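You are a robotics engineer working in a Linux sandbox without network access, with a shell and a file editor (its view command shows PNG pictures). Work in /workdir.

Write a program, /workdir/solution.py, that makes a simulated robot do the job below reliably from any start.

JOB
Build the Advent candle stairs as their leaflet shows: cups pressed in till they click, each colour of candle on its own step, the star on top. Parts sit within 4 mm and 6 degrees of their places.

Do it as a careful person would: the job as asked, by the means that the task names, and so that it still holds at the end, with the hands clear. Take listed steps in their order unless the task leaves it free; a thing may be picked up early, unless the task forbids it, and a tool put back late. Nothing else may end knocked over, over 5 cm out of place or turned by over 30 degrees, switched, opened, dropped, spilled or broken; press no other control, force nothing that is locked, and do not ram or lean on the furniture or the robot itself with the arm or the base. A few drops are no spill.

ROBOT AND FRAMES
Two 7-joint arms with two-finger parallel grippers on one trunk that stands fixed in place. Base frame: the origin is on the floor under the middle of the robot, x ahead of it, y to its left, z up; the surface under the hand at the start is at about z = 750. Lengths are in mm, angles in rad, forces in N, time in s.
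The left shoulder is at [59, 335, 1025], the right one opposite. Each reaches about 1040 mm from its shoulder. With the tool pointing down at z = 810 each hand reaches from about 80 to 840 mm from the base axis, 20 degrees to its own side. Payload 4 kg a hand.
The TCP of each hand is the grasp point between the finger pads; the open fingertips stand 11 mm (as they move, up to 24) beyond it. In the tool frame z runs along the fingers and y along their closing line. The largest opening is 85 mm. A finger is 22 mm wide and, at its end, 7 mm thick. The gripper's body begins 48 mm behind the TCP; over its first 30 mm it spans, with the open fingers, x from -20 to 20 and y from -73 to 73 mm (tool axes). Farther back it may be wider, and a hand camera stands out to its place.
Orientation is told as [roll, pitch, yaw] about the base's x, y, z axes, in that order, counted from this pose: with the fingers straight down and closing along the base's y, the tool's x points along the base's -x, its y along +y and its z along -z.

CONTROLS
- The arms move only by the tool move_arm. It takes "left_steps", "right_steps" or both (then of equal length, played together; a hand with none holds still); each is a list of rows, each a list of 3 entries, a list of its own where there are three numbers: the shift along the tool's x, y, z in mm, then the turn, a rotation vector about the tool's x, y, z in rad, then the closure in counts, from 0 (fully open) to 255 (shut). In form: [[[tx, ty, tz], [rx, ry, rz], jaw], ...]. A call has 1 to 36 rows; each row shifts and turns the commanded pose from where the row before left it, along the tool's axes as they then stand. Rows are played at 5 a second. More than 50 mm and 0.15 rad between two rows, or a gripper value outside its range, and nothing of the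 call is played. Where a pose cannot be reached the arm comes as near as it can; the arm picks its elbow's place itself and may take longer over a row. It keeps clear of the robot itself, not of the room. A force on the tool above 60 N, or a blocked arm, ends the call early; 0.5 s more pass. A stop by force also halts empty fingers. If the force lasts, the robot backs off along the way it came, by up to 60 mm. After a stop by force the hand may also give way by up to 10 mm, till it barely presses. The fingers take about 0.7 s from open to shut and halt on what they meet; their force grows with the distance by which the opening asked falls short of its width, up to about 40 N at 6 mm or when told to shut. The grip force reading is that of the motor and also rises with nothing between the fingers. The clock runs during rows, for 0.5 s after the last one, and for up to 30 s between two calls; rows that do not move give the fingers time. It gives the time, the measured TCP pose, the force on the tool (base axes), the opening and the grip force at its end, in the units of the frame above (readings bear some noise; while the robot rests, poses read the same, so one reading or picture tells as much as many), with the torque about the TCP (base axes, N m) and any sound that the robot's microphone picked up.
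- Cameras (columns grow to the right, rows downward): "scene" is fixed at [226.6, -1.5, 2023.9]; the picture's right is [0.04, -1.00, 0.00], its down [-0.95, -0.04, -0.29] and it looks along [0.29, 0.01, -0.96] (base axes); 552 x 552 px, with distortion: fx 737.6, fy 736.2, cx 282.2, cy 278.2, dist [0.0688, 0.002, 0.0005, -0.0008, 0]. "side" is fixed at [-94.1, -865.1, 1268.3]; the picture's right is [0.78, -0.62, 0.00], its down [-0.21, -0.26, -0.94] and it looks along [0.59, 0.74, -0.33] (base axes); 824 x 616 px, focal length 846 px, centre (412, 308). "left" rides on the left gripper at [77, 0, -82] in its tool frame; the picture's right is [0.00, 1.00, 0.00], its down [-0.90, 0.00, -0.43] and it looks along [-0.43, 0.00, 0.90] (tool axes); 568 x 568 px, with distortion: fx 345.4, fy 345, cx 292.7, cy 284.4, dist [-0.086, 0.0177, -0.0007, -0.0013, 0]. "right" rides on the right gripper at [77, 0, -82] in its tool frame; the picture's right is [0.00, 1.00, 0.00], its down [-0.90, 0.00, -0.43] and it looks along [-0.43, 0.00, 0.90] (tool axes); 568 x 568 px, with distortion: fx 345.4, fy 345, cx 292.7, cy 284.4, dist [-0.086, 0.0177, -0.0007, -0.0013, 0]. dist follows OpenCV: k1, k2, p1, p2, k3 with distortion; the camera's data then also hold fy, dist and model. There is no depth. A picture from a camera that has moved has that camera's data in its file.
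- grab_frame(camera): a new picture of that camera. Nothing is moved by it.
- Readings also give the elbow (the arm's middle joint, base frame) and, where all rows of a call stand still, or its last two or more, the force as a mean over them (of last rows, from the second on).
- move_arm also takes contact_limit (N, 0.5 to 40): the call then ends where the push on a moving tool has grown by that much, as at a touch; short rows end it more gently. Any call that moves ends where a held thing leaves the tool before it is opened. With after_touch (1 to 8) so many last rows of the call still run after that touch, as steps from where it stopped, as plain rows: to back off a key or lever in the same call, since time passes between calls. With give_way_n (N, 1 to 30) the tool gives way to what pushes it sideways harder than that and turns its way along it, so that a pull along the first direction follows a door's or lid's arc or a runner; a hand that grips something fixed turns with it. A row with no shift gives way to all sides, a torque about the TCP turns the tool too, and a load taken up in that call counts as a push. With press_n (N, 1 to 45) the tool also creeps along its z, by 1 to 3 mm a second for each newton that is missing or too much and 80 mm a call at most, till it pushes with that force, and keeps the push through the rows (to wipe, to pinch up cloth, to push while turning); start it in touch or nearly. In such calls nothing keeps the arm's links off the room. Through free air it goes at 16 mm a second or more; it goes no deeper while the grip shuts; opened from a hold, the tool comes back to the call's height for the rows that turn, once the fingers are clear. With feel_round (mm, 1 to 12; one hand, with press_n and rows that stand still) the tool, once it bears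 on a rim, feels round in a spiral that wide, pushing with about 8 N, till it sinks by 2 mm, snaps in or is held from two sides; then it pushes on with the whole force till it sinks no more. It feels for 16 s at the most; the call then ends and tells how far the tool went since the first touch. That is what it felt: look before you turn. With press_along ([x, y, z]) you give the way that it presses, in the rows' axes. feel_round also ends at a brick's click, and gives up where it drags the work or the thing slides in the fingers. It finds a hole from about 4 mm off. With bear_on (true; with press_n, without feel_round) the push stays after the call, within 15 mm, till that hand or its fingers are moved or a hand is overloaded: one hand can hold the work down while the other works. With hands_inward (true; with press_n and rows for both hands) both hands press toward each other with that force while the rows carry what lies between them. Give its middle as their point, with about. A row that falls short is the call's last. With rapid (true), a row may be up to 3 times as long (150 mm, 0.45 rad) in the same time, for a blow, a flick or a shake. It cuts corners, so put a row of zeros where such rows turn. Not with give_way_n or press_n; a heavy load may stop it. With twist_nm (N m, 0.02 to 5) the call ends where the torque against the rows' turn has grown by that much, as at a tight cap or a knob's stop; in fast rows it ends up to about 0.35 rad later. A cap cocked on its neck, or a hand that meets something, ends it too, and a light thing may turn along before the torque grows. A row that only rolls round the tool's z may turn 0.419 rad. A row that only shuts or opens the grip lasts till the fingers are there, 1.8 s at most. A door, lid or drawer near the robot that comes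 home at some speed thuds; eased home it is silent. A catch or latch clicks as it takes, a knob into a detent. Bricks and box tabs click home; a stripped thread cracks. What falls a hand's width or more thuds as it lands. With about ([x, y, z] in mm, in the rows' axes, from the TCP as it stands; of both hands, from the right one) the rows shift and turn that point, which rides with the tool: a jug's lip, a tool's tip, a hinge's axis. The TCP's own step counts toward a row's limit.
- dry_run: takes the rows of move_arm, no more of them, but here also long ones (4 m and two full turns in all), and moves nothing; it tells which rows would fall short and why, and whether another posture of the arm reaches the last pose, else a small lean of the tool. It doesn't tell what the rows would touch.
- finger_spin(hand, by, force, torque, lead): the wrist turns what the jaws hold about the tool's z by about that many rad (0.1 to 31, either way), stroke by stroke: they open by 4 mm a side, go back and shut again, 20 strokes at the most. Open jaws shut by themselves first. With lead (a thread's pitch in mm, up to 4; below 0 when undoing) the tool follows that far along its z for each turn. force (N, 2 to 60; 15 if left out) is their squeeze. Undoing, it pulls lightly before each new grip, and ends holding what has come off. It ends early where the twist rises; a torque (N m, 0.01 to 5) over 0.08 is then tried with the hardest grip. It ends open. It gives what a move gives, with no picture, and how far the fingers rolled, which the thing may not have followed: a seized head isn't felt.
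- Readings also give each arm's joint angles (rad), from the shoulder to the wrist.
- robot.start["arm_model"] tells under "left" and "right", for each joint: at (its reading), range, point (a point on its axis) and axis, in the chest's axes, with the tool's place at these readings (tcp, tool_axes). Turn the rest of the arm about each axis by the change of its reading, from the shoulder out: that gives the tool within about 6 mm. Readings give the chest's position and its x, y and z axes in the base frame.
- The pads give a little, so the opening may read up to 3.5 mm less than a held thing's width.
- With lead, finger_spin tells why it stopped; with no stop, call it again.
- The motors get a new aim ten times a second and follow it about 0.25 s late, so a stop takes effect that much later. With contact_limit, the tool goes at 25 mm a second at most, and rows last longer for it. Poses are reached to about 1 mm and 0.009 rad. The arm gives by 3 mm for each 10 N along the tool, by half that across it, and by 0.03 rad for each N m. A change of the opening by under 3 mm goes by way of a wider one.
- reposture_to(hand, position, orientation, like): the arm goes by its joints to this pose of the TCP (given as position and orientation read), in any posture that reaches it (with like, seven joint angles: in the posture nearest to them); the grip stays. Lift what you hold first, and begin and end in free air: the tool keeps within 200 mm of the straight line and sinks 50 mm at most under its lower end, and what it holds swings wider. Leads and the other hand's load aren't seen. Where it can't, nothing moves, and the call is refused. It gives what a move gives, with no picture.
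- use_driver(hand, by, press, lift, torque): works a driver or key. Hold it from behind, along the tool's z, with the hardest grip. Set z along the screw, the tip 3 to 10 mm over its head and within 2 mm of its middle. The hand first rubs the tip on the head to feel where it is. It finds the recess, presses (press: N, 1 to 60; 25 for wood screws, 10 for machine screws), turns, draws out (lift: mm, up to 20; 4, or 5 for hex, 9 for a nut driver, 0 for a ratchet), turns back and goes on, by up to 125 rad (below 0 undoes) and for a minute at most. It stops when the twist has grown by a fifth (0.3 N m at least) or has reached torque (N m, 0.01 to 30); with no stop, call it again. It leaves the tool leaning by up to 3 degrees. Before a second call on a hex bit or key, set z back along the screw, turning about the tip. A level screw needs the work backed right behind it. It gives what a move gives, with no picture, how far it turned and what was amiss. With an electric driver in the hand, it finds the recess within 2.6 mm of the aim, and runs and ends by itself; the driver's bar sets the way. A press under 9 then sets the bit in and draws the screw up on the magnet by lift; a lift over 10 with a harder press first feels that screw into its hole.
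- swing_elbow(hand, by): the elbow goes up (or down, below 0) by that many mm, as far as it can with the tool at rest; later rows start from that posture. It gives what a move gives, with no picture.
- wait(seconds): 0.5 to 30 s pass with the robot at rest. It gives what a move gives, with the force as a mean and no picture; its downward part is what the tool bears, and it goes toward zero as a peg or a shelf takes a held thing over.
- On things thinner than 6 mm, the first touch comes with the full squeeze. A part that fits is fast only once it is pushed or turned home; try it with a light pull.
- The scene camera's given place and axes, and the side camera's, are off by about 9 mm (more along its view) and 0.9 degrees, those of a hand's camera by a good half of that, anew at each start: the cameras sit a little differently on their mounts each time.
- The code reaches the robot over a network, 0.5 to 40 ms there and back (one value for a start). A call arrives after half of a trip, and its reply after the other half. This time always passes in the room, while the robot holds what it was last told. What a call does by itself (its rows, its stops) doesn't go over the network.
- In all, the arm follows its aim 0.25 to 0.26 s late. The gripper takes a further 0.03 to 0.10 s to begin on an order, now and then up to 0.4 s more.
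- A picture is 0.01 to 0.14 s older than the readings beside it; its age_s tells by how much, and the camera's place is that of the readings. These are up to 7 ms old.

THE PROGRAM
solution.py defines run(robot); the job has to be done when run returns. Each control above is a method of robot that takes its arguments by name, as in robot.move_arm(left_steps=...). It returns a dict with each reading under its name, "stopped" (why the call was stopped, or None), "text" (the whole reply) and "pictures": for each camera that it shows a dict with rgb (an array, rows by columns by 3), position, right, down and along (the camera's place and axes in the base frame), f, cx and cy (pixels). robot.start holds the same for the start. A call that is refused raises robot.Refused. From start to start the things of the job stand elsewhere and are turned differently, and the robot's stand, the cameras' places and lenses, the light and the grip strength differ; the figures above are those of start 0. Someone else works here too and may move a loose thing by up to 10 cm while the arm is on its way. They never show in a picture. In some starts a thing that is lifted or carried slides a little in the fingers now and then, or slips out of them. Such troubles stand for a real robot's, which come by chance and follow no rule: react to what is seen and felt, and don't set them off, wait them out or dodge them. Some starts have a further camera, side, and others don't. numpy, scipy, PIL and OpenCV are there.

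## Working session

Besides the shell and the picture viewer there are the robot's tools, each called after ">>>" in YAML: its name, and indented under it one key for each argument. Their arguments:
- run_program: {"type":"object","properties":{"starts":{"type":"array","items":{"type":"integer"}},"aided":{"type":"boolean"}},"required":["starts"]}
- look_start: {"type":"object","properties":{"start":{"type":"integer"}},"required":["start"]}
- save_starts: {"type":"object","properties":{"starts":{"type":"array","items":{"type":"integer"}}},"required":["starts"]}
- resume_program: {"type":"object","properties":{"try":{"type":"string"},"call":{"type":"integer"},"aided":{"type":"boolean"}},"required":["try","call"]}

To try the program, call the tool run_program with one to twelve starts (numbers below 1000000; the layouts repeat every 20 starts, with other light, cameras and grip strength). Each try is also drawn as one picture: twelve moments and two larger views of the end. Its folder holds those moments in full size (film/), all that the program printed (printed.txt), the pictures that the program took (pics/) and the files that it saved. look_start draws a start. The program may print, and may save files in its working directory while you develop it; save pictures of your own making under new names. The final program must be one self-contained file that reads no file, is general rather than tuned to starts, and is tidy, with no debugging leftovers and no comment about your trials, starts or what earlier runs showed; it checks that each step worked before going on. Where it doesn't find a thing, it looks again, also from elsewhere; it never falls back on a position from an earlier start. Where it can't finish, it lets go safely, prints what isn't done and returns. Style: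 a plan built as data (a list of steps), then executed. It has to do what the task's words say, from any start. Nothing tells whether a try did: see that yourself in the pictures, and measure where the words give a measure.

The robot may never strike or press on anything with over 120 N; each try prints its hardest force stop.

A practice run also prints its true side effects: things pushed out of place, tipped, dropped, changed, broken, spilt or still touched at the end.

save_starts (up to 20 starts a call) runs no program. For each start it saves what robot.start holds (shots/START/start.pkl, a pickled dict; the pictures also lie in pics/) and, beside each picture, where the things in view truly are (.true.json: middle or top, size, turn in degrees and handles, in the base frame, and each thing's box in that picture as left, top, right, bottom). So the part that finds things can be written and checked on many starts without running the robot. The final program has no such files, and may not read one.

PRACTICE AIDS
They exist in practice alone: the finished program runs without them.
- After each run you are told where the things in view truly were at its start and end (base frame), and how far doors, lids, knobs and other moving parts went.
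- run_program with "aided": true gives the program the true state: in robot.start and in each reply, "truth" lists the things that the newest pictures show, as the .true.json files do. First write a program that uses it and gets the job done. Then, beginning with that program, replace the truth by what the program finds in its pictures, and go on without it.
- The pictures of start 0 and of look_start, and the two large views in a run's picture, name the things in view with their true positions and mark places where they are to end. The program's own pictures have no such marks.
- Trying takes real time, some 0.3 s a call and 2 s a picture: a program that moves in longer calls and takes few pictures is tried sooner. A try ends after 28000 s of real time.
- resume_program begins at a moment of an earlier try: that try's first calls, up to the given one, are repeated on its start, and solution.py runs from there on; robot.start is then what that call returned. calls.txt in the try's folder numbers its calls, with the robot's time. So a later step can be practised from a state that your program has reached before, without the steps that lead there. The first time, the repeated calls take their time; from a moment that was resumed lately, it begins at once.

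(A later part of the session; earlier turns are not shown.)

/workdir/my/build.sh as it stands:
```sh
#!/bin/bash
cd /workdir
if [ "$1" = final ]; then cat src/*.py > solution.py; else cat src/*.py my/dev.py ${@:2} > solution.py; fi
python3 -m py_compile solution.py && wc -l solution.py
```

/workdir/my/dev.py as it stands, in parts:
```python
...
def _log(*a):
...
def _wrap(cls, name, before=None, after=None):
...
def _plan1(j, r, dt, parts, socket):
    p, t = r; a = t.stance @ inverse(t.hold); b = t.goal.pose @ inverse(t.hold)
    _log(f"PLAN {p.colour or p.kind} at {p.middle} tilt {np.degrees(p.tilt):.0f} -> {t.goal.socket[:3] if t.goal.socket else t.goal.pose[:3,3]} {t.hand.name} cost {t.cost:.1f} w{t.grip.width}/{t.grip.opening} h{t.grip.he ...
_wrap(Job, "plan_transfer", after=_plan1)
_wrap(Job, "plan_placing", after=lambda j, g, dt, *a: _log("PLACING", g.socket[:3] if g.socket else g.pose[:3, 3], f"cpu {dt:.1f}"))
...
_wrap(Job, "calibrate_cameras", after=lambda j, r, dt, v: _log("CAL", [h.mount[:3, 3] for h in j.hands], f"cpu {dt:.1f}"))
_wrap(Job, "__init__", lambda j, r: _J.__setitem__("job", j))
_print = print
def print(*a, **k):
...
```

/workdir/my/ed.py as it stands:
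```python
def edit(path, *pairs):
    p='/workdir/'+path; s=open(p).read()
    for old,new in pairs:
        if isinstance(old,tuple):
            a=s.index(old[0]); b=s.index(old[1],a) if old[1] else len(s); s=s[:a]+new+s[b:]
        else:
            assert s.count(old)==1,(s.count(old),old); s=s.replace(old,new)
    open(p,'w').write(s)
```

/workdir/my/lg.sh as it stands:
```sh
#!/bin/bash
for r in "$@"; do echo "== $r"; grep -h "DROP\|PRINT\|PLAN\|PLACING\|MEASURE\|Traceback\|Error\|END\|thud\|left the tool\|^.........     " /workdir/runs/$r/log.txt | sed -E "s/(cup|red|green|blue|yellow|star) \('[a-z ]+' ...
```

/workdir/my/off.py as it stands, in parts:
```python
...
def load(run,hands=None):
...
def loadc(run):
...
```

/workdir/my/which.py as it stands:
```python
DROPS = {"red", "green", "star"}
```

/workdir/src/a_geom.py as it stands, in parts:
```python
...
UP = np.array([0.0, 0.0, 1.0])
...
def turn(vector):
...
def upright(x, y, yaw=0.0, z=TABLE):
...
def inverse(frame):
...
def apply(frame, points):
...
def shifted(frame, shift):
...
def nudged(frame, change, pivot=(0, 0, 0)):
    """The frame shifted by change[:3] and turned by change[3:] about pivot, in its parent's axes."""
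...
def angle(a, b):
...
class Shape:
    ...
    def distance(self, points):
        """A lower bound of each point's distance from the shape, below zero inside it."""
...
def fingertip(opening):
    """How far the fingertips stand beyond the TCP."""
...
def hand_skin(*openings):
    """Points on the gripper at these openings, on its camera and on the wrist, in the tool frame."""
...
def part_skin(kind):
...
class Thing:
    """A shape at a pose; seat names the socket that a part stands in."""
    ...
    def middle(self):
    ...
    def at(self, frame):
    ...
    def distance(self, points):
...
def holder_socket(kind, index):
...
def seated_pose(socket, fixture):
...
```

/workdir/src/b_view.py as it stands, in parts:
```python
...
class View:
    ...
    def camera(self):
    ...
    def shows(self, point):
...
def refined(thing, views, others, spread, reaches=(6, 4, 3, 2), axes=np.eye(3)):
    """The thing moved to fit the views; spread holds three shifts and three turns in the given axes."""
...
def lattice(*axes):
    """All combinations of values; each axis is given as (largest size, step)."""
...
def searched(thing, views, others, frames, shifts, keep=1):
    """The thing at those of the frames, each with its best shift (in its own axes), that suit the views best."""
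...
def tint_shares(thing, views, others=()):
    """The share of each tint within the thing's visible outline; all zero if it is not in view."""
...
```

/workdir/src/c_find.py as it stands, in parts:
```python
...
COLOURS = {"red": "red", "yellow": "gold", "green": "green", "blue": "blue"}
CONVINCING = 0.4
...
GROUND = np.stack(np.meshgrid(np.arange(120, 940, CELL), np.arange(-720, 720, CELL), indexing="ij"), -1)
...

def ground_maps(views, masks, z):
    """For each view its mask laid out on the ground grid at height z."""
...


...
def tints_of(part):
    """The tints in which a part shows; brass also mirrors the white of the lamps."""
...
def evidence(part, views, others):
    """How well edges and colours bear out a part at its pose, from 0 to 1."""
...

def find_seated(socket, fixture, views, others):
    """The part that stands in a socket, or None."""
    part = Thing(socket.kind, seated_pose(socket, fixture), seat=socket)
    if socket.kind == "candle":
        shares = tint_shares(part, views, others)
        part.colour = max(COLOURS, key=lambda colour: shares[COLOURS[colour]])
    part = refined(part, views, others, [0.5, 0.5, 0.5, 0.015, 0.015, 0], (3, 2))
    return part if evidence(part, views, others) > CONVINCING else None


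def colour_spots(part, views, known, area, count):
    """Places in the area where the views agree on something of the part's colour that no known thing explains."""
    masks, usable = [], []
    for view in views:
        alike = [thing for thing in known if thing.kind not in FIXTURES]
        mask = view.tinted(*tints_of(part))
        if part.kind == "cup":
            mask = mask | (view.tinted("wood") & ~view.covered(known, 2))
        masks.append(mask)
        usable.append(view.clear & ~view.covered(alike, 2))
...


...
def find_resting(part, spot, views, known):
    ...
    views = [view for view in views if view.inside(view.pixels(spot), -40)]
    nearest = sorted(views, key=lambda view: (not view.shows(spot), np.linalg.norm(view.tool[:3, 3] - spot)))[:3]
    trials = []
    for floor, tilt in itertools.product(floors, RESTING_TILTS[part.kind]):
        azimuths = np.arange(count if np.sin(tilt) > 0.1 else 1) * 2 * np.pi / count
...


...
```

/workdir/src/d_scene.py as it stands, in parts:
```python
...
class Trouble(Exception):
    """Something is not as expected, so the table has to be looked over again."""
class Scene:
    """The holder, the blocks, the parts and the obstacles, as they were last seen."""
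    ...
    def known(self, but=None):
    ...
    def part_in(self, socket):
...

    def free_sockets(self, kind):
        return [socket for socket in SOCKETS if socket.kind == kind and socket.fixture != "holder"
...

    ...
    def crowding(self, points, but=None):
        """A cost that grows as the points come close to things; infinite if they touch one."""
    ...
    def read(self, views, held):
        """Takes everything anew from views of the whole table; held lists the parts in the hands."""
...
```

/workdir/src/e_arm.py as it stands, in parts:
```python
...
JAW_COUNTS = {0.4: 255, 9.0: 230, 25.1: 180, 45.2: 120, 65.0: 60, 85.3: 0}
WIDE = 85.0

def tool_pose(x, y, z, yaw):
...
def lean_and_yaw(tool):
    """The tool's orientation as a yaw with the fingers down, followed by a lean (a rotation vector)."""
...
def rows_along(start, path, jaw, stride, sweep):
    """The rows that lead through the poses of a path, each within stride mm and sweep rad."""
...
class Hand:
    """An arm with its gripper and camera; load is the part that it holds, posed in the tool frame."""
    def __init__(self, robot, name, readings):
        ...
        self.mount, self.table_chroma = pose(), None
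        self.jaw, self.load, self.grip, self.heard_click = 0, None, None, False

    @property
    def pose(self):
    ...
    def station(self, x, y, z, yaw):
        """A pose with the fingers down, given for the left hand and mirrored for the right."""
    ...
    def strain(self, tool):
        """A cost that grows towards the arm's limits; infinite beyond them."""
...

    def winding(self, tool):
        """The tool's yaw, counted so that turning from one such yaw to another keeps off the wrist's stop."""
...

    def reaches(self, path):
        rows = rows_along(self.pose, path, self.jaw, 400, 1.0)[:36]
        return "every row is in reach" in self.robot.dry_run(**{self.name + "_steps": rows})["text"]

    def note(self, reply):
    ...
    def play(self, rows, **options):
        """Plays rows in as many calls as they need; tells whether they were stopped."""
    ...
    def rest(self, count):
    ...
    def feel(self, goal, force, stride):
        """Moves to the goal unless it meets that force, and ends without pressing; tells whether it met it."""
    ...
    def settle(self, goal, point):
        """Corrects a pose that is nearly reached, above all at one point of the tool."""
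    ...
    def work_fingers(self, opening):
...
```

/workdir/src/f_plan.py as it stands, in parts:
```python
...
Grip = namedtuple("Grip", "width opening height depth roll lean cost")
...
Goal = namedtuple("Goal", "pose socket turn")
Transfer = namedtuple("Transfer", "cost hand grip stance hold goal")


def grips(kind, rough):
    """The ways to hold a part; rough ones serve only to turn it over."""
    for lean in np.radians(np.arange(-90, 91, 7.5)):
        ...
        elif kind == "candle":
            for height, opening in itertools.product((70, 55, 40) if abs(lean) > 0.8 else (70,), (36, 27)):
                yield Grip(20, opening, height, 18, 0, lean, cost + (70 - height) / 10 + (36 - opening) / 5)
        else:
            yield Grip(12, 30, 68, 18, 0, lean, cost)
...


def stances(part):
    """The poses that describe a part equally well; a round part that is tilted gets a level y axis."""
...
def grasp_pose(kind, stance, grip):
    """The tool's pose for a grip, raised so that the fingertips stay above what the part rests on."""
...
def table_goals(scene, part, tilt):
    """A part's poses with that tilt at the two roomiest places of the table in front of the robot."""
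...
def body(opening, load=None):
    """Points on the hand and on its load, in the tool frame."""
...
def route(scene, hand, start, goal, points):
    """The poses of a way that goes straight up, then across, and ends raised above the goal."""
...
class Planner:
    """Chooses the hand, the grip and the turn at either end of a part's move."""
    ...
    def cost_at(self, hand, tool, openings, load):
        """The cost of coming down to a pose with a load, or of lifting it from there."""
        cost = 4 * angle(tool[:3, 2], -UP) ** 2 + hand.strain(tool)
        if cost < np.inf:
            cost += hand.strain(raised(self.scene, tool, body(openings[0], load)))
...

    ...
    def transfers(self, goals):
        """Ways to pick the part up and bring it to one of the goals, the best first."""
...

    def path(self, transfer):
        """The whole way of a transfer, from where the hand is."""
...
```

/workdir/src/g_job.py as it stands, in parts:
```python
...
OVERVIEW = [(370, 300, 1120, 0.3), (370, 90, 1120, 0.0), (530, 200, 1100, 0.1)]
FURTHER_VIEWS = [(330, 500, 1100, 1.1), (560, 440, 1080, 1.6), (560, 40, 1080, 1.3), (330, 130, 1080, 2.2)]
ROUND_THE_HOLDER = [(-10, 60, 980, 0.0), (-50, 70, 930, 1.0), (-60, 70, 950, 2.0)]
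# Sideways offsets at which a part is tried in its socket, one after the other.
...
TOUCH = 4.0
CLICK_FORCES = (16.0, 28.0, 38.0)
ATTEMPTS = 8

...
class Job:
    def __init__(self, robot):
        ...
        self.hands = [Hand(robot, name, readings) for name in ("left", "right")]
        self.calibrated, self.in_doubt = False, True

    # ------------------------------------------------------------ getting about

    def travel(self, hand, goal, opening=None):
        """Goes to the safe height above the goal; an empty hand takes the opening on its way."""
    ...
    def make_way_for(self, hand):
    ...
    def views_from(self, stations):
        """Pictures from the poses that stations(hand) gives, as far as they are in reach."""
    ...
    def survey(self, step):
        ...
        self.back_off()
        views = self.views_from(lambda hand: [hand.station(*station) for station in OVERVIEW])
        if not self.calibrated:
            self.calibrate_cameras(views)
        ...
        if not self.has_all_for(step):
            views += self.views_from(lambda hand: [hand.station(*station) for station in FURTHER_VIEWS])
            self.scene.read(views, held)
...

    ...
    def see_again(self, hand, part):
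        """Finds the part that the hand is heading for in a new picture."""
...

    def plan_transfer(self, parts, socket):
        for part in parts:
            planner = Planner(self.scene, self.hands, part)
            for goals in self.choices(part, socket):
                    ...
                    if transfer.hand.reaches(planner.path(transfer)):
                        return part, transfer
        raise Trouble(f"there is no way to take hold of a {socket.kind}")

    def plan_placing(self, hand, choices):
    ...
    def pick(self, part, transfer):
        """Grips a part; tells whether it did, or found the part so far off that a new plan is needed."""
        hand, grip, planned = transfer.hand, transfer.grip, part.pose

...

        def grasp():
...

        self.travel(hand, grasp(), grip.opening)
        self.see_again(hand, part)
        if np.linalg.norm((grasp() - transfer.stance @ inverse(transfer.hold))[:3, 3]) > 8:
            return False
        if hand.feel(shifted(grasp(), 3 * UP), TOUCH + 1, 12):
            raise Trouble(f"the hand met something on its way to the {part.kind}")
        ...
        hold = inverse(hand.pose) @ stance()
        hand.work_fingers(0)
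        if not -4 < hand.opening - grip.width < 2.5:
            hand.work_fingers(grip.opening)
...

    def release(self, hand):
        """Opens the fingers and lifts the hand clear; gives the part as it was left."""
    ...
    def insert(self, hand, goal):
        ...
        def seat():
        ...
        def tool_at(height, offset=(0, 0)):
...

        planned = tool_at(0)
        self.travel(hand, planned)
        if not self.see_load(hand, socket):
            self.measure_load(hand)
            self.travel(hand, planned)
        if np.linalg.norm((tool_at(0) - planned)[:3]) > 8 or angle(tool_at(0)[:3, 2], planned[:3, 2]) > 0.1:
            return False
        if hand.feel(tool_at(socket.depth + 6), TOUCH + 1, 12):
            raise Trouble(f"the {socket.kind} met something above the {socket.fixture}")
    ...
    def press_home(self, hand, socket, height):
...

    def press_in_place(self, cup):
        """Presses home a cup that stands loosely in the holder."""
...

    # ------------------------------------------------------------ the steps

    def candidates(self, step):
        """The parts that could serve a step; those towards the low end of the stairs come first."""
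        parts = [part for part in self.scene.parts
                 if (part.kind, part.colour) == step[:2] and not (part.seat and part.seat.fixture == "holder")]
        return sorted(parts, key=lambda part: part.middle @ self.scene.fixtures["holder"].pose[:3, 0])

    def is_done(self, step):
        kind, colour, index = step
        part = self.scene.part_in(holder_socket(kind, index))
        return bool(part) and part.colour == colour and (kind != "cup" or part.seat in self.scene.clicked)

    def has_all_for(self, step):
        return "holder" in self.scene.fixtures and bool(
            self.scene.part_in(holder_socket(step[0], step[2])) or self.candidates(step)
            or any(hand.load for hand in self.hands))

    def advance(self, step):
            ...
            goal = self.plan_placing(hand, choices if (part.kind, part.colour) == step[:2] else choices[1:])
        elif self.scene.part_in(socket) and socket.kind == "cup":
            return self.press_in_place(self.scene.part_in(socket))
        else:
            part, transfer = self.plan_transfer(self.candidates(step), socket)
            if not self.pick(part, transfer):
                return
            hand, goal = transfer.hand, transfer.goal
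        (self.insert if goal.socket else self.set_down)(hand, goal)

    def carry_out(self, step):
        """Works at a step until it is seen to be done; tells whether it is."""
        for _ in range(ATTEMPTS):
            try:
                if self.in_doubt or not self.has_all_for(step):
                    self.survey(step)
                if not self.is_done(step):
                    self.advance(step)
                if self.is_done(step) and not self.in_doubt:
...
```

View /workdir/my/t.png

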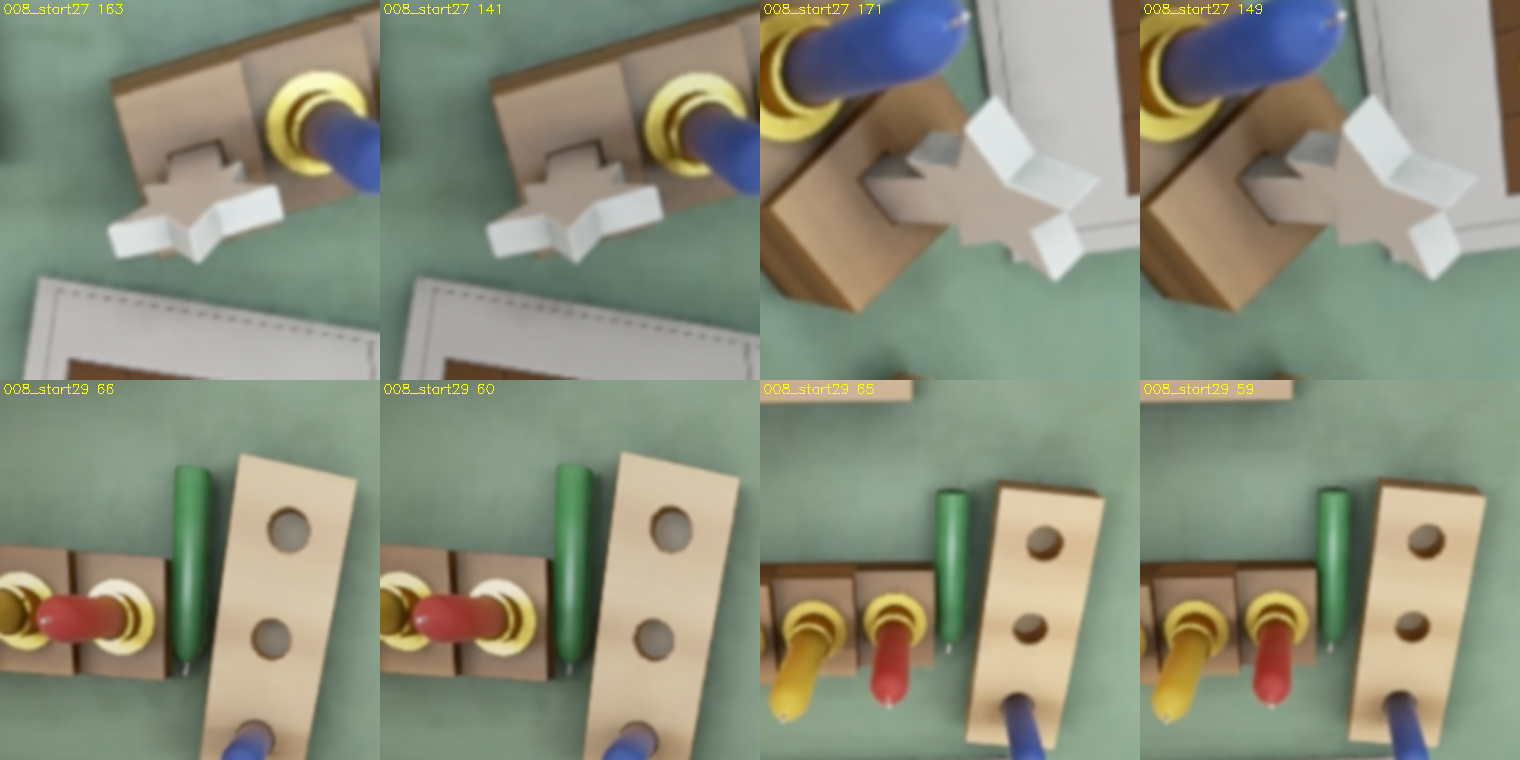

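```bash
cd /workdir; python3 - <<'E'
exec(open('my/ed.py').read())
edit('src/c_find.py',(('def find_seated(','def colour_spots('),'''def find_seated(socket, fixture, views, others):
    """The part that stands in a socket, or sticks in it part of the way; None if there is none."""
    part = Thing(socket.kind, seated_pose(socket, fixture), seat=socket)
    shares = tint_shares(part, views, others)
    if socket.kind == "candle":
        part.colour = max(COLOURS, key=lambda colour: shares[COLOURS[colour]])
    best = refined(part, views, others, [0.5, 0.5, 0.5, 0.015, 0.015, 0], (3, 2))
    merit = evidence(best, views, others)
    if merit < 0.55 and sum(shares[tint] for tint in tints_of(part)) > 0.1:
        frames = [nudged(part.pose, np.r_[0, 0, 0, tilt, 0], (0, 0, socket.depth))
                  for tilt in lattice((0.25, 0.06), (0.25, 0.06))]
        stuck = searched(part, closest(views, part.middle, 3), others, frames, np.arange(socket.depth)[:, None] * UP)[0]
        stuck = refined(stuck, views, others, [0.7, 0.7, 2, 0.04, 0.04, 0.01], (4, 3, 2))
        if evidence(stuck, views, others) > max(merit + 0.1, CONVINCING + 0.08):
            return stuck
    return best if merit > CONVINCING else None


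'''),
('''    nearest = sorted(views, key=lambda view: (not view.shows(spot), np.linalg.norm(view.tool[:3, 3] - spot)))[:3]
    trials = []
''','''    nearest, trials = closest(views, spot, 3), []
'''),
('def find_seated(','''def closest(views, point, count):
    return sorted(views, key=lambda view: (not view.shows(point), np.linalg.norm(view.camera[:3, 3] - point)))[:count]


def find_seated('''))
edit('src/d_scene.py',('''    def free_sockets(''','''    def is_home(self, part):
        return bool(part.seat) and np.linalg.norm(part.middle - part.at(self.seat(part.seat)).middle) < 3

    def free_sockets('''))
edit('src/e_arm.py',('''        rows = rows_along(self.pose, path, self.jaw, 400, 1.0)[:36]
        return "every row is in reach" in self.robot.dry_run(**{self.name + "_steps": rows})["text"]
''','''        for scale in (1, 1.5, 2, 3, 5, 8):
            rows = rows_along(self.pose, path, self.jaw, 45 * scale, 0.14 * scale)
            if len(rows) <= 36:
                break
        return "every row is in reach" in self.robot.dry_run(**{self.name + "_steps": rows[:36]})["text"]
'''),
("        self.jaw, self.load, self.grip, self.heard_click = 0, None, None, False\n","        self.jaw, self.load, self.grip, self.heard_click = 0, None, None, False\n        self.tried = []\n"),
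("WIDE = 85.0","SHUT, WIDE = 0.4, 85.0"),
('''    def winding(self, tool):''','''    def repeats(self, tool):
        """How often the hand has already set out for about this pose."""
        return sum(np.linalg.norm((tool - tried)[:3, 3]) < 12 and np.linalg.norm((tool - tried)[:3, :3]) < 0.6
                   for tried in self.tried)

    def winding(self, tool):'''))
edit('src/f_plan.py',('''            for height, opening in itertools.product((70, 55, 40) if abs(lean) > 0.8 else (70,), (36, 27)):
                yield Grip(20, opening, height, 18, 0, lean, cost + (70 - height) / 10 + (36 - opening) / 5)
''','''            heights = (70, 55, 40) + (25, 10, 82) * rough if abs(lean) > 0.8 else (70,)
            for height, opening in itertools.product(heights, (36, 27)):
                yield Grip(20, opening, height, 18, 0, lean, cost + abs(70 - height) / 10 + (36 - opening) / 5)
'''),
('''"""The ways to hold a part; rough ones serve only to turn it over."""''','''"""The ways to hold a part; rough ones serve only to bring it into the open or to turn it over."""'''),
("cost = 4 * angle(tool[:3, 2], -UP) ** 2 + hand.strain(tool)\n","cost = 4 * angle(tool[:3, 2], -UP) ** 2 + hand.strain(tool) + 1.5 * hand.repeats(tool)\n"),
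('''    def path(self, transfer):''','''    def shoves(self):
        """Ways to shove the part out of a tight place with shut fingers, as (cost, hand, from, to), the best first."""
        part, found = self.part, []
        surface = apply(part.pose, part_skin(part.kind))

        def room(shift):
            return np.min([thing.distance(surface + shift) for thing in self.scene.known(part) + self.scene.clutter], 0)

        for heading, length in itertools.product(np.arange(24) * np.pi / 12, (30, 60)):
            heading += np.arctan2(part.pose[1, 2], part.pose[0, 2])
            ahead, aside, _ = turn(heading * UP).T
            if (min(room(share * length * ahead).min() for share in (0.1, 0.4, 0.7, 1)) < min(room(0).min(), 0) - 2
                    or self.scene.area[nearest_cell(part.middle + length * ahead)] < 50):
                continue
            behind = part.middle + (((surface - part.middle) @ ahead).min() - 17) * ahead
            gain = np.minimum(room(length * ahead), 30).mean()
            for hand, offset, quarter in itertools.product(self.hands, (-7, -3.5, 0, 3.5, 7), range(4)):
                x, y, _ = behind + offset * aside
                start = tool_pose(x, y, surface[:, 2].min() + fingertip(SHUT) + 4, heading + quarter * np.pi / 2)
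                way = [shifted(start, share * (length + 8) * ahead) for share in (0, 0.5, 1)]
                cost = max(self.cost_at(hand, tool, (SHUT,), None) for tool in way) + 0.2 * abs(offset) - gain
                if cost < np.inf:
                    found.append((cost, hand, way[0], way[-1]))
        return sorted(found, key=lambda shove: shove[0])

    def path(self, transfer):'''))
edit('src/c_find.py',('''def ground_maps(''','''def nearest_cell(point):
    return np.unravel_index(np.linalg.norm(GROUND - point[:2], axis=2).argmin(), GROUND.shape[:2])


def ground_maps('''))
edit('src/g_job.py',
('''                        return part, transfer
        raise Trouble(f"there is no way to take hold of a {socket.kind}")
''','''                        return part, transfer
        return parts[0], None
'''),
('''    def plan_transfer(self, parts, socket):
''','''    def plan_transfer(self, parts, socket):
        """One of the parts with a way to move it, which is None if the fingers get round none of them."""
'''),
('''        self.travel(hand, grasp(), grip.opening)
        self.see_again(hand, part)
        if np.linalg.norm((grasp() - transfer.stance @ inverse(transfer.hold))[:3, 3]) > 8:
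            return False
''','''        aim = grasp()
        hand.tried.append(aim)
        self.travel(hand, aim, grip.opening)
        self.see_again(hand, part)
        if np.linalg.norm((grasp() - aim)[:3, 3]) > 8 or not hand.reaches([grasp()]):
            return False
'''),
('''"""Grips a part; tells whether it did, or found the part so far off that a new plan is needed."""''','''"""Grips a part; tells whether it did, or needs a new plan."""'''),
("        hand.work_fingers(0)\n","        hand.work_fingers(SHUT)\n"),
('''        planned = tool_at(0)
        self.travel(hand, planned)
''','''        planned = tool_at(0)
        hand.tried.append(planned)
        self.travel(hand, planned)
'''),
('''        if np.linalg.norm((tool_at(0) - planned)[:3]) > 8 or angle(tool_at(0)[:3, 2], planned[:3, 2]) > 0.1:
            return False
''','''        if (np.linalg.norm((tool_at(0) - planned)[:3]) > 8 or angle(tool_at(0)[:3, 2], planned[:3, 2]) > 0.1
                or not hand.reaches([tool_at(0)])):
            return False
'''),
(('    def press_in_place(','    # ------------------------------------------------------------ the steps'),'''    def shove(self, part):
        """Pushes a part that the fingers cannot get round into the open."""
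        for _, hand, start, end in [] if part.seat else Planner(self.scene, self.hands, part).shoves()[:12]:
            self.make_way_for(hand)
            if hand.reaches([*route(self.scene, hand, hand.pose, start, body(SHUT)), start, end]):
                hand.tried.append(start)
                self.travel(hand, start, SHUT)
                if not hand.feel(shifted(start, 3 * UP), TOUCH + 1, 12):
                    hand.settle(start, (0, 0, fingertip(SHUT)))
                    hand.feel(end, TOUCH + 1, 3)
                self.in_doubt = True
                return
        raise Trouble(f"there is no way to take hold of the {part.kind}")

'''),
(('    def candidates(','    def has_all_for('),'''    def candidates(self, step):
        """The parts that could serve a step: the one in its socket, or else the free ones, from the low end on."""
        kind, colour, index = step
        parts = [part for part in self.scene.parts if (part.kind, part.colour) == (kind, colour)]
        inside = [part for part in parts if part.seat == holder_socket(kind, index)]
        free = [part for part in parts if part.seat not in self.scene.clicked]
        return inside or sorted(free, key=lambda part: part.middle @ self.scene.fixtures["holder"].pose[:3, 0])

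    def is_done(self, step):
        kind, colour, index = step
        part = self.scene.part_in(holder_socket(kind, index))
        return (bool(part) and part.colour == colour and self.scene.is_home(part)
                and (kind != "cup" or part.seat in self.scene.clicked))

'''),
('''        return "holder" in self.scene.fixtures and bool(
            self.scene.part_in(holder_socket(step[0], step[2])) or self.candidates(step)
            or any(hand.load for hand in self.hands))
''','''        return "holder" in self.scene.fixtures and bool(self.candidates(step) or any(hand.load for hand in self.hands))
'''),
(('        elif self.scene.part_in(socket) and socket.kind == "cup":','        (self.insert if'),'''        else:
            part, transfer = self.plan_transfer(self.candidates(step), socket)
            if not transfer:
                return self.shove(part)
            if not self.pick(part, transfer):
                return
            hand, goal = transfer.hand, transfer.goal
            if part.seat == socket and socket.kind == "cup" and self.scene.is_home(part):
                hand.heard_click = False
                self.press_home(hand, socket, lambda: 0)
                self.scene.clicked.add(socket)
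                self.release(hand).seat = socket
                return
'''),
('''        views = self.views_from(lambda hand: [hand.station(*station) for station in OVERVIEW])
''','''        offset = next(self.offsets)
        views = self.views_from(lambda hand: [hand.station(*station + offset) for station in OVERVIEW])
'''),
("[hand.station(*station) for station in FURTHER_VIEWS]","[hand.station(*station + offset) for station in FURTHER_VIEWS]"),
("        self.calibrated, self.in_doubt = False, True\n","        self.calibrated, self.in_doubt = False, True\n        self.offsets = itertools.cycle(np.array(VARIATIONS))\n"),
("ROUND_THE_HOLDER =","VARIATIONS = [(0, 0, 0, 0), (30, -25, -25, 0.15), (-20, 25, -15, -0.15)]\nROUND_THE_HOLDER ="),
("ATTEMPTS = 8","ATTEMPTS = 10"))
edit('my/dev.py',("    p, t = r; a =","    p, t = r\n    if not t: return _log(f\"PLAN none for {p.colour or p.kind} at {p.middle} cpu {dt:.1f}\")\n    a ="),
("_wrap(Job, \"__init__\"","_wrap(Job, \"shove\", after=lambda j, r, dt, p: _log(f\"PLAN shoved cpu {dt:.1f}\"))\ndef _cap(j, step):\n    j.count = getattr(j, 'count', []) + [step]\n    if j.count.count(step) > 5: raise RuntimeError('too many surveys')\n_wrap(Job, \"survey\", _cap)\n_wrap(Job, \"__init__\""))
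E
cat > my/t2.py <<'E'
exec(open('/workdir/my/off.py').read())
hands,V=loadc('008_start27')
s=Scene(); t=time.time(); s.read(V[:6],[]); print(time.time()-t,[(p.kind,p.seat and p.seat[:3:2],s.is_home(p)) for p in s.parts])
s.clicked={holder_socket('cup',i) for i in range(4)}
vs=V[114:120]
t=time.time(); s.read(vs,[]); print(time.time()-t,[(p.kind,p.middle.round(),round(p.tilt,2),round(evidence(p,vs,s.known(p)),2),s.is_home(p)) for p in s.parts])
hands,V=loadc('008_start29')
s=Scene(); s.read(V[:6],[]); s.clicked={holder_socket('cup',i) for i in range(4)}
s.read(V[52:58],[]); part=[p for p in s.parts if p.colour=='green'][0]
st=pickle.load(open('shots/9/start.pkl','rb')); H=[Hand(None,n,st) for n in('left','right')]
t=time.time(); P=Planner(s,H,part)
for tilt in (0,np.pi/2):
    tr=P.transfers(table_goals(s,part,tilt)); print(time.time()-t,len(tr),[(round(x.cost,1),x.hand.name,x.grip,x.goal.pose[:3,3]) for x in tr[:2]])
sh=P.shoves(); print(time.time()-t,len(sh),[(round(c,1),h.name,a[:3,3],b[:3,3],lean_and_yaw(a)[1]) for c,h,a,b in sh[:3]])
E
python3 my/t2.py; grep -n " 43[1-6]\.[0-9] s" runs/008_start29/calls.txt;  grep -n " 9\(6[5-9]\|70\)\.[0-9] s" runs/008_start27/calls.txt
```

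```text
38.252896785736084 [('candle', ('star block', 0), np.True_), ('star', ('star block', 0), np.True_), ('candle', ('candle block', 0), np.True_), ('candle', ('candle block', 1), np.True_), ('candle', ('candle block', 2), np.True_), ('cup', None, False), ('cup', None, False), ('cup', None, False), ('cup', None, False)]
5.251863479614258 [('cup', array([483.,  36., 780.]), 0.0, np.float64(0.63), np.True_), ('cup', array([492., -11., 792.]), 0.0, np.float64(0.67), np.True_), ('cup', array([501., -59., 804.]), 0.0, np.float64(0.68), np.True_), ('cup', array([ 510., -106.,  816.]), 0.0, np.float64(0.57), np.True_), ('candle', array([482.,  35., 828.]), 0.02, np.float64(0.75), np.True_), ('candle', array([491., -11., 841.]), 0.01, np.float64(0.75), np.True_), ('candle', array([501., -59., 852.]), 0.01, np.float64(0.74), np.True_), ('candle', array([ 509., -106.,  864.]), 0.0, np.float64(0.79), np.True_), ('star', array([ 525., -157.,  859.]), 0.19, np.float64(0.69), np.False_)]
1.0680956840515137 0 []
1.533865213394165 0 []
3.9302051067352295 69 [(np.float64(-5.8), 'left', array([373.94, 101.8 , 777.79]), array([411.94, 101.54, 777.79]), -0.00675434121705214), (np.float64(-5.1), 'left', array([373.96, 105.3 , 777.79]), array([411.96, 105.04, 777.79]), -0.00675434121705214), (np.float64(-5.1), 'left', array([375.25,  84.22, 777.79]), array([412.02,  93.81, 777.79]), 0.25504504658209726)]
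221:221 431.7 s move_arm
222:222 433.3 s move_arm
223:223 435.0 s move_arm
224:224 435.7 s move_arm
225:225 435.7 s dry_run
490:490 966.8 s move_arm
491:491 968.3 s move_arm
492:492 969.9 s move_arm
493:493 970.6 s move_arm
494:494 970.6 s dry_run
```

```bash
cd /workdir; python3 - <<'E'
exec(open('my/ed.py').read())
edit('src/f_plan.py',(('    def shoves(self):','    def path(self, transfer):'),'''    def tightness(self, frame):
        """How crowded the fingers would be round the part at that pose, at best, with the tool about upright."""
        kind, costs = self.part.kind, [25]
        for grip, stance in itertools.product(grips(kind, True), stances(self.part.at(frame))):
            tool = grasp_pose(kind, stance, grip)
            if angle(tool[:3, 2], -UP) < 0.1:
                costs.append(self.scene.crowding(apply(tool, hand_skin(grip.width, grip.opening)), self.part))
        return min(costs)

    def shoves(self):
        """Ways to bring the part out of a tight place with shut fingers, the best first."""
        part, found = self.part, []
        surface = apply(part.pose, part_skin(part.kind))
        headings = np.arctan2(part.pose[1, 2], part.pose[0, 2]) + np.arange(16) * np.pi / 8

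        def room(shift):
            return np.min([thing.distance(surface + shift) for thing in self.scene.known(part) + self.scene.clutter], 0)

        for heading, length in itertools.product(headings, (25, 50, 80)):
            ahead, aside, _ = turn(heading * UP).T
            way = length * ahead
            if (min(room(share * way).min() for share in (0.1, 0.4, 0.7, 1)) < min(room(0).min(), 0) - 2
                    or self.scene.area[nearest_cell(part.middle + way)] < 50):
                continue
            outcome = self.tightness(shifted(part.pose, way)) - 0.3 * np.minimum(room(way), 30).mean() + length / 30
            behind = part.middle + (((surface - part.middle) @ ahead).min() - 16) * ahead
            spots = [(np.r_[behind[:2], surface[:, 2].min() + 4], False)]
            if part.kind == "candle" and abs(ahead @ part.pose[:3, 2]) > 0.97:
                spots += [(apply(part.pose, (0, 0, height)) + 11 * UP, True) for height in (14, 42, 72)]
            for (spot, on_top), hand, offset, quarter in itertools.product(spots, self.hands, (-3, 0, 3), range(4)):
                start = tool_pose(*spot + offset * aside + fingertip(SHUT) * UP, heading + quarter * np.pi / 2)
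                cost = max(self.cost_at(hand, shifted(start, share * way), (SHUT,), None) for share in (0, 0.5, 1))
                if cost < np.inf:
                    found.append(Shove(cost + outcome + 0.2 * abs(offset), hand, start, way, on_top))
        return sorted(found, key=lambda shove: shove.cost)

'''),
('''Transfer = namedtuple("Transfer", "cost hand grip stance hold goal")
''','''Transfer = namedtuple("Transfer", "cost hand grip stance hold goal")
# The fingertips start behind a part, or on top of it, and take it along the way.
Shove = namedtuple("Shove", "cost hand start way on_top")
'''))
edit('src/g_job.py',(('    def shove(','    # ------------------------------------------------------------ the steps'),'''    def shove(self, part):
        """Brings a part that the fingers cannot get round into the open."""
        for _, hand, start, way, on_top in [] if part.seat else Planner(self.scene, self.hands, part).shoves()[:12]:
            self.make_way_for(hand)
            if hand.reaches([*route(self.scene, hand, hand.pose, start, body(SHUT)), start, shifted(start, way)]):
                break
        else:
            raise Trouble(f"there is no way to take hold of the {part.kind}")
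        hand.tried.append(start)
        self.travel(hand, start, SHUT)
        if hand.feel(shifted(start, 5 * UP), TOUCH + 1, 12):
            raise Trouble(f"the hand met something on its way to the {part.kind}")
        hand.settle(start, (0, 0, fingertip(SHUT)))
        if on_top:
            rows = hand.rest(6) + rows_along(start, [shifted(start, way)], hand.jaw, 4, 1) + hand.rest(2)
            hand.play(rows, press_n=TOUCH)
        else:
            hand.feel(shifted(start, way), TOUCH + 1, 3)
        self.in_doubt = True

'''))
s=open('my/t2.py').read()
s=s[:s.index("hands,V=loadc('008_start27')")]+s[s.index("hands,V=loadc('008_start29')"):s.index("sh=P.sh")]+"sh=P.shoves(); print(time.time()-t,len(sh),*[(round(x.cost,1),x.hand.name,x.start[:3,3],x.way,x.on_top,lean_and_yaw(x.start)[1]) for x in sh[:3]],sep='\\n')\n"
open('my/t2.py','w').write(s)
E
python3 my/t2.py
cat > my/resume.py <<'E'

# ======== development: resume with the calibration of an earlier try
_init = Job.__init__
def _resumed(j, robot):
    st = dict(_pk.loads(bytes.fromhex(_ARM))); st.update(robot.start); robot.start = st
    _init(j, robot)
    for h in j.hands:
        h.mount, h.table_chroma = map(np.array, _CAL[h.name])
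    j.calibrated = True
    j.scene.clicked = {holder_socket("cup", i) for i in range(_CLICKED)}
Job.__init__ = _resumed
E
cat > my/mkres.py <<'E'
import sys,pickle
run,n,drops=sys.argv[1],int(sys.argv[2]),sys.argv[3:]
st=pickle.load(open(f"/workdir/shots/{int(run.split('start')[1])%20}/start.pkl",'rb'))
cal={k:(m.tolist(),c.tolist()) for k,(m,c) in pickle.load(open(f'/workdir/runs/{run}/cal.pkl','rb')).items()}
open('/workdir/my/which.py','w').write(f"DROPS={set(drops) or '()'}\n_CLICKED={n}\n_CAL={cal}\n_ARM='{pickle.dumps({'arm_model':st['arm_model']}).hex()}'\n")
E
python3 my/mkres.py 008_start29 4 blue star; my/build.sh dev my/drop.py my/resume.py my/which.py
```

```text
4.553050994873047 0 []
6.287519693374634 0 []
14.020488977432251
145
(np.float64(-1.1), 'left', array([404.94, 101.59, 794.79]), array([-50.  ,   0.34,   0.  ]), True, -0.006754341217052118)
(np.float64(-0.7), 'left', array([404.94, 101.59, 794.79]), array([-80.  ,   0.54,   0.  ]), True, -0.006754341217052118)
(np.float64(-0.4), 'left', array([404.92,  98.59, 794.79]), array([-50.  ,   0.34,   0.  ]), True, -0.006754341217052118)
1902 solution.py
```

>>> resume_program:
  try: "008_start29"
  call: 223
  aided: true

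```text
start 29: the program ran to its end; ended at 1464 s after 468 calls; force stops 0; side effects: none; picture: runs/009_start29/film.png
truly, at the start (base frame, mm): stepped holder middle [470.0, -30.0, 786.0], turned -90.0 degrees; advent candle middle [473.0, 149.0, 808.0], turned 84.0 degrees; advent candle middle [414.0, -275.0, 808.0], turned 85.0 degrees; advent candle middle [418.0, 155.0, 808.0], turned 84.0 degrees; advent candle middle [528.0, 144.0, 808.0], turned 84.0 degrees; wooden star middle [334.0, -268.0, 808.0], turned -95.0 degrees; candle cup middle [330.0, -182.0, 768.0], turned -98.0 degrees; candle cup middle [541.0, -41.0, 768.0], turned 88.0 degrees; candle cup middle [382.0, 39.0, 768.0], turned -25.0 degrees; candle cup middle [272.0, 143.0, 768.0], turned -171.0 degrees; candle block middle [473.0, 149.0, 765.0], turned -96.0 degrees; candle stairs leaflet middle [690.0, -50.0, 883.0], turned -87.0 degrees; star block middle [374.0, -271.0, 765.0], turned -95.0 degrees; mould seal middle [440.0, -440.0, 770.0], turned 90.0 degrees; seal rest middle [440.0, -440.0, 761.0], turned 90.0 degrees; lower mould half middle [340.0, -480.0, 770.0], turned 90.0 degrees
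truly, at the end (base frame, mm): stepped holder middle [470.0, -30.0, 786.0], turned -90.0 degrees; advent candle middle [468.0, 67.0, 828.0], turned 71.0 degrees; advent candle middle [469.0, 18.0, 840.0], turned 91.0 degrees; advent candle middle [470.0, -30.0, 852.0], turned 90.0 degrees; advent candle middle [470.0, -78.0, 864.0], turned 79.0 degrees; wooden star middle [339.0, 295.0, 756.0], turned 151.0 degrees; candle cup middle [470.0, -78.0, 816.0], turned -93.0 degrees; candle cup middle [470.0, -30.0, 804.0], turned 11.0 degrees; candle cup middle [469.0, 18.0, 792.0], turned -21.0 degrees; candle cup middle [469.0, 67.0, 780.0], turned -164.0 degrees; red tape gun middle [408.0, 437.0, 779.0], turned 5.0 degrees; candle block middle [472.0, 150.0, 765.0], turned -96.0 degrees; mould seal middle [440.0, -440.0, 770.0], turned 90.0 degrees; lower mould half middle [340.0, -480.0, 770.0], turned 90.0 degrees; seal rest middle [440.0, -440.0, 761.0], turned 90.0 degrees; star block middle [374.0, -271.0, 765.0], turned -95.0 degrees
truly, parts that move: brown carton right bottom flap turns from 90 (shut) to 0 (open) degrees: -0 at the start, -0 to -0 on the way, -0 at the end; brown carton back bottom flap turns from 90 (shut) to 0 (open) degrees: 0 at the start, 0 to 0 on the way, 0 at the end; brown carton right top flap turns from 90 (shut) to 0 (open) degrees: -0 at the start, -0 to -0 on the way, -0 at the end; brown carton right wall turns from 90 (shut) to 0 (open) degrees: 2 at the start, 2 to 2 on the way, 2 at the end; brown carton back wall turns from 90 (shut) to 0 (open) degrees: 178 at the start, 178 to 178 on the way, 178 at the end
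blue candle on step 4: the candle has slipped out of the left hand
star on step 5: the star has slipped out of the right hand
 _run(_Robot(robot))
    ~~~~^^^^^^^^^^^^^^^
  File "solution.py", line 1773, in run
    finished = all(job.carry_out(step) for step in PLAN)
  File "solution.py", line 1773, in <genexpr>
    finished = all(job.carry_out(step) for step in PLAN)
                   ~~~~~~~~~~~~~^^^^^^
  File "solution.py", line 1747, in carry_out
    self.survey(step)
    ~~~~~~~~~~~^^^^^^
  File "solution.py", line 1793, in g
    if before: before(self, *a, **k)
               ~~~~~~^^^^^^^^^^^^^^^
  File "solution.py", line 1854, in _cap
    if j.count.count(step) > 5: raise RuntimeError('too many surveys')
                                ^^^^^^^^^^^^^^^^^^^^^^^^^^^^^^^^^^^^^^
RuntimeError: too many surveys
```

```bash
cd /workdir; my/lg.sh 009_start29 | grep -v Error| head -60; grep -A12 -m1 "PLAN none" runs/009_start29/log.txt | cut -c1-200; grep -A14 -m1 "PLAN star.*tilt 90" runs/009_start29/log.txt | cut -c1-200
```

```text
== 009_start29
[ 468.9] 
[ 468.9] PLAN green at [417.25 155.93 807.33] tilt 1 -> H2 left cost 7.0 w20/36 h70 lean 0 yaw 1.47->1.58
[ 532.0] PLAN blue at [526.18 145.06 807.77] tilt 1 -> H3 left cost 7.6 w20/36 h70 lean 7 yaw 2.25->2.10
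[ 560.2] DROP blue at [526.32 144.75 975.55] step 1/4
[ 560.2] move_arm ['heard: thud']
[ 563.4] PRINT blue candle on step 4: the candle has slipped out of the left hand
[ 594.4] 
[ 594.4] PLAN blue at [525.9 144.45 807.74] tilt 1 -> H3 left cost 7.7 w20/36 h70 lean 7 yaw 1.73->1.58
[ 662.2] PLAN star at [ 334.31 -267.6 807.96] tilt 0 -> H4 right cost 6.4 w12/30 h68 lean 0 yaw 1.50->1.58
[ 683.6] DROP star at [ 337.1 -265.7 983.23] step 1/4
[ 683.6] move_arm ['heard: thud']
[ 686.7] PRINT star on step 5: the star has slipped out of the right hand
[ 720.6] 
[ 776.2] 
[ 824.1] PLAN none for star at [ 284.75 -242.59 772.96]
[ 869.7] PLAN shoved
[ 904.7] 
[ 962.7] 
[1010.7] PLAN none for star at [ 282.72 -246.94 772.01]
[1060.7] PLAN shoved
[1101.9] 
[1160.6] 
[1209.3] PLAN star at [ 280.9 -249.53 772.4 ] tilt 112 -> [318. 338.11 756. ] left cost 24.0 w57/70 h67 lean 82 yaw 0.26->2.09
[1246.0] PLAN star at [ 280.88 -249.25 772.4 ] tilt 112 -> [301.89 278. 756. ] left cost 24.5 w57/70 h67 lean -90 yaw -2.90->0.52
[1322.7] star [339. 300. 756.] t90 0.63
[1322.7] PLAN star at [339.42 299.56 756. ] tilt 90 -> [318. 261.89 756. ] left cost 17.7 w57/70 h67 lean -68 yaw 0.53->1.05
[1408.5] star [340. 300. 756.] t90 0.62
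[1408.5] PLAN star at [340.49 300.44 756. ] tilt 90 -> [318. 261.89 756. ] left cost 17.3 w57/70 h67 lean -68 yaw 1.06->1.05
[1464.0] Traceback (most recent call last):
 finished = all(job.carry_out(step) for step in PLAN)
 finished = all(job.carry_out(step) for step in PLAN)
 ~~~~~~~~~~~~~^^^^^^
 ~~~~~~^^^^^^^^^^^^^^^
 ^^^^^^^^^^^^^^^^^^^^^^^^^^^^^^^^^^^^^^
[1464.0] END
[ 824.1] PLAN none for star at [ 284.75 -242.59  772.96] cpu 1.4
[ 866.2]    feel 5.0 stop=False left [-3.25  1.07 -1.34] F[-0.3, 0.5, 0.5] w0.0 
[ 867.2]    settle [ 0.15 -0.02  0.46]
[ 869.7]    feel 5.0 stop=False left [0.2  0.76 0.06] F[0.2, -0.4, 0.1] w0.0 
[ 869.7] PLAN shoved cpu 5.8
[ 904.7] READ 6 views to #49 cpu 23.2 leaflets 3 {'holder': ([469.0, -29.0], 0.79), 'star block': ([374.0, -270.0], 0.7), 'candle block': ([471.0, 150.0], 0.74), 'cup block': ([310.0, -30.0], 0.89)}
[ 904.7]      cup ('holder', 0) t0 0.67; cup ('holder', 1) t0 0.68; cup ('holder', 2) t0 0.66; cup ('holder', 3) t0 0.63; red ('holder', 0) t1 0.75; yellow ('holder', 1) t0 0.74; green ('holder', 2) t
[ 962.7] READ 14 views to #57 cpu 36.7 leaflets 3 {'holder': ([469.0, -29.0], 0.79), 'star block': ([374.0, -270.0], 0.71), 'candle block': ([471.0, 150.0], 0.76), 'cup block': ([310.0, -30.0], 0.83)}
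[ 962.7]      cup ('holder', 0) t0 0.65; cup ('holder', 1) t0 0.68; cup ('holder', 2) t0 0.68; cup ('holder', 3) t0 0.65; red ('holder', 0) t1 0.73; yellow ('holder', 1) t0 0.73; green ('holder', 2) t
[1010.7] PLAN none for star at [ 282.72 -246.94  772.01] cpu 1.3
[1056.2]    feel 5.0 stop=False left [ 0.82  2.27 -0.86] F[1.1, -0.6, -0.9] w0.0 
[1058.1]    settle [ 0.38 -0.06  0.14]
[1060.7]    feel 5.0 stop=False left [-0.31 -0.4   0.04] F[0.4, 0.0, 0.1] w0.0 
[1322.7] PLAN star at [339.42 299.56 756.  ] tilt 90 -> [318.   261.89 756.  ] left cost 17.7 w57/70 h67 lean -68 yaw 0.53->1.05 cpu 2.9
[1346.3]   again #90 star d[0.13 0.8  0.  ] ev 0.68 err [-0.33  0.17  0.  ] tilt 90.0/90 cpu 0.3
[1354.5]    feel 5.0 stop=False left [2.62 2.91 0.82] F[0.4, 0.2, -0.2] w69.8 
[1354.5]   again #91 star d[0.28 0.29 0.  ] ev 0.43 err [0.01 0.35 0.  ] tilt 90.0/90 cpu 0.2
[1357.5]    settle [-0.26 -0.49 -0.19]
[1359.2]    fingers 0.4 57.3 21.2
[1364.7]   load #92 d[ 0.26  0.48 -1.76] r[ 0.32 -0.5  -0.12] sup 0.37 err [-0.75 -0.12  1.52] tilt 89.3/90  cpu 0.2
[1373.1]    feel 4.0 stop=False left [ 0.7  -0.2   0.76] F[0.3, -0.3, -0.3] w57.3 bottom [316.63 262.93 763.31]
[1374.8]    feel 3.0 stop=True left [ -1.8   0.6 -19.3] F[-0.6, -0.5, 0.5] w57.3 bottom [318.43 262.33 757.61]
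[1376.3]    fingers 67 66.8 0.1
[1408.5] READ 6 views to #98 cpu 18.6 leaflets 3 {'holder': ([469.0, -29.0], 0.78), 'star block': ([374.0, -270.0], 0.73), 'candle block': ([471.0, 150.0], 0.74), 'cup block': ([310.0, -30.0], 0.87)}
[1408.5]      cup ('holder', 0) t0 0.67; cup ('holder', 1) t0 0.67; cup ('holder', 2) t0 0.67; cup ('holder', 3) t0 0.64; red ('holder', 0) t1 0.74; yellow ('holder', 1) t0 0.74; green ('holder', 2) t
[1408.5]   dry: left hand would fall short: row 33, 34, 35 (row 33: the arm would meet the other arm; short by 12.0 mm and 0.0 rad; no clear posture reaches the last pose from here; it does with the t
[1408.5]   dry: left hand would fall short: row 29, 30 (row 29: the arm would meet the other arm; short by 9.0 mm and 0.0 rad; no clear posture reaches the last pose from here; it does with the tool t
[1408.5]   dry: left hand would fall short: row 33, 34, 35, 36 (row 33: the arm would meet the other arm; short by 38.0 mm and 0.0 rad; no clear posture reaches the last pose from here; it does with t
```

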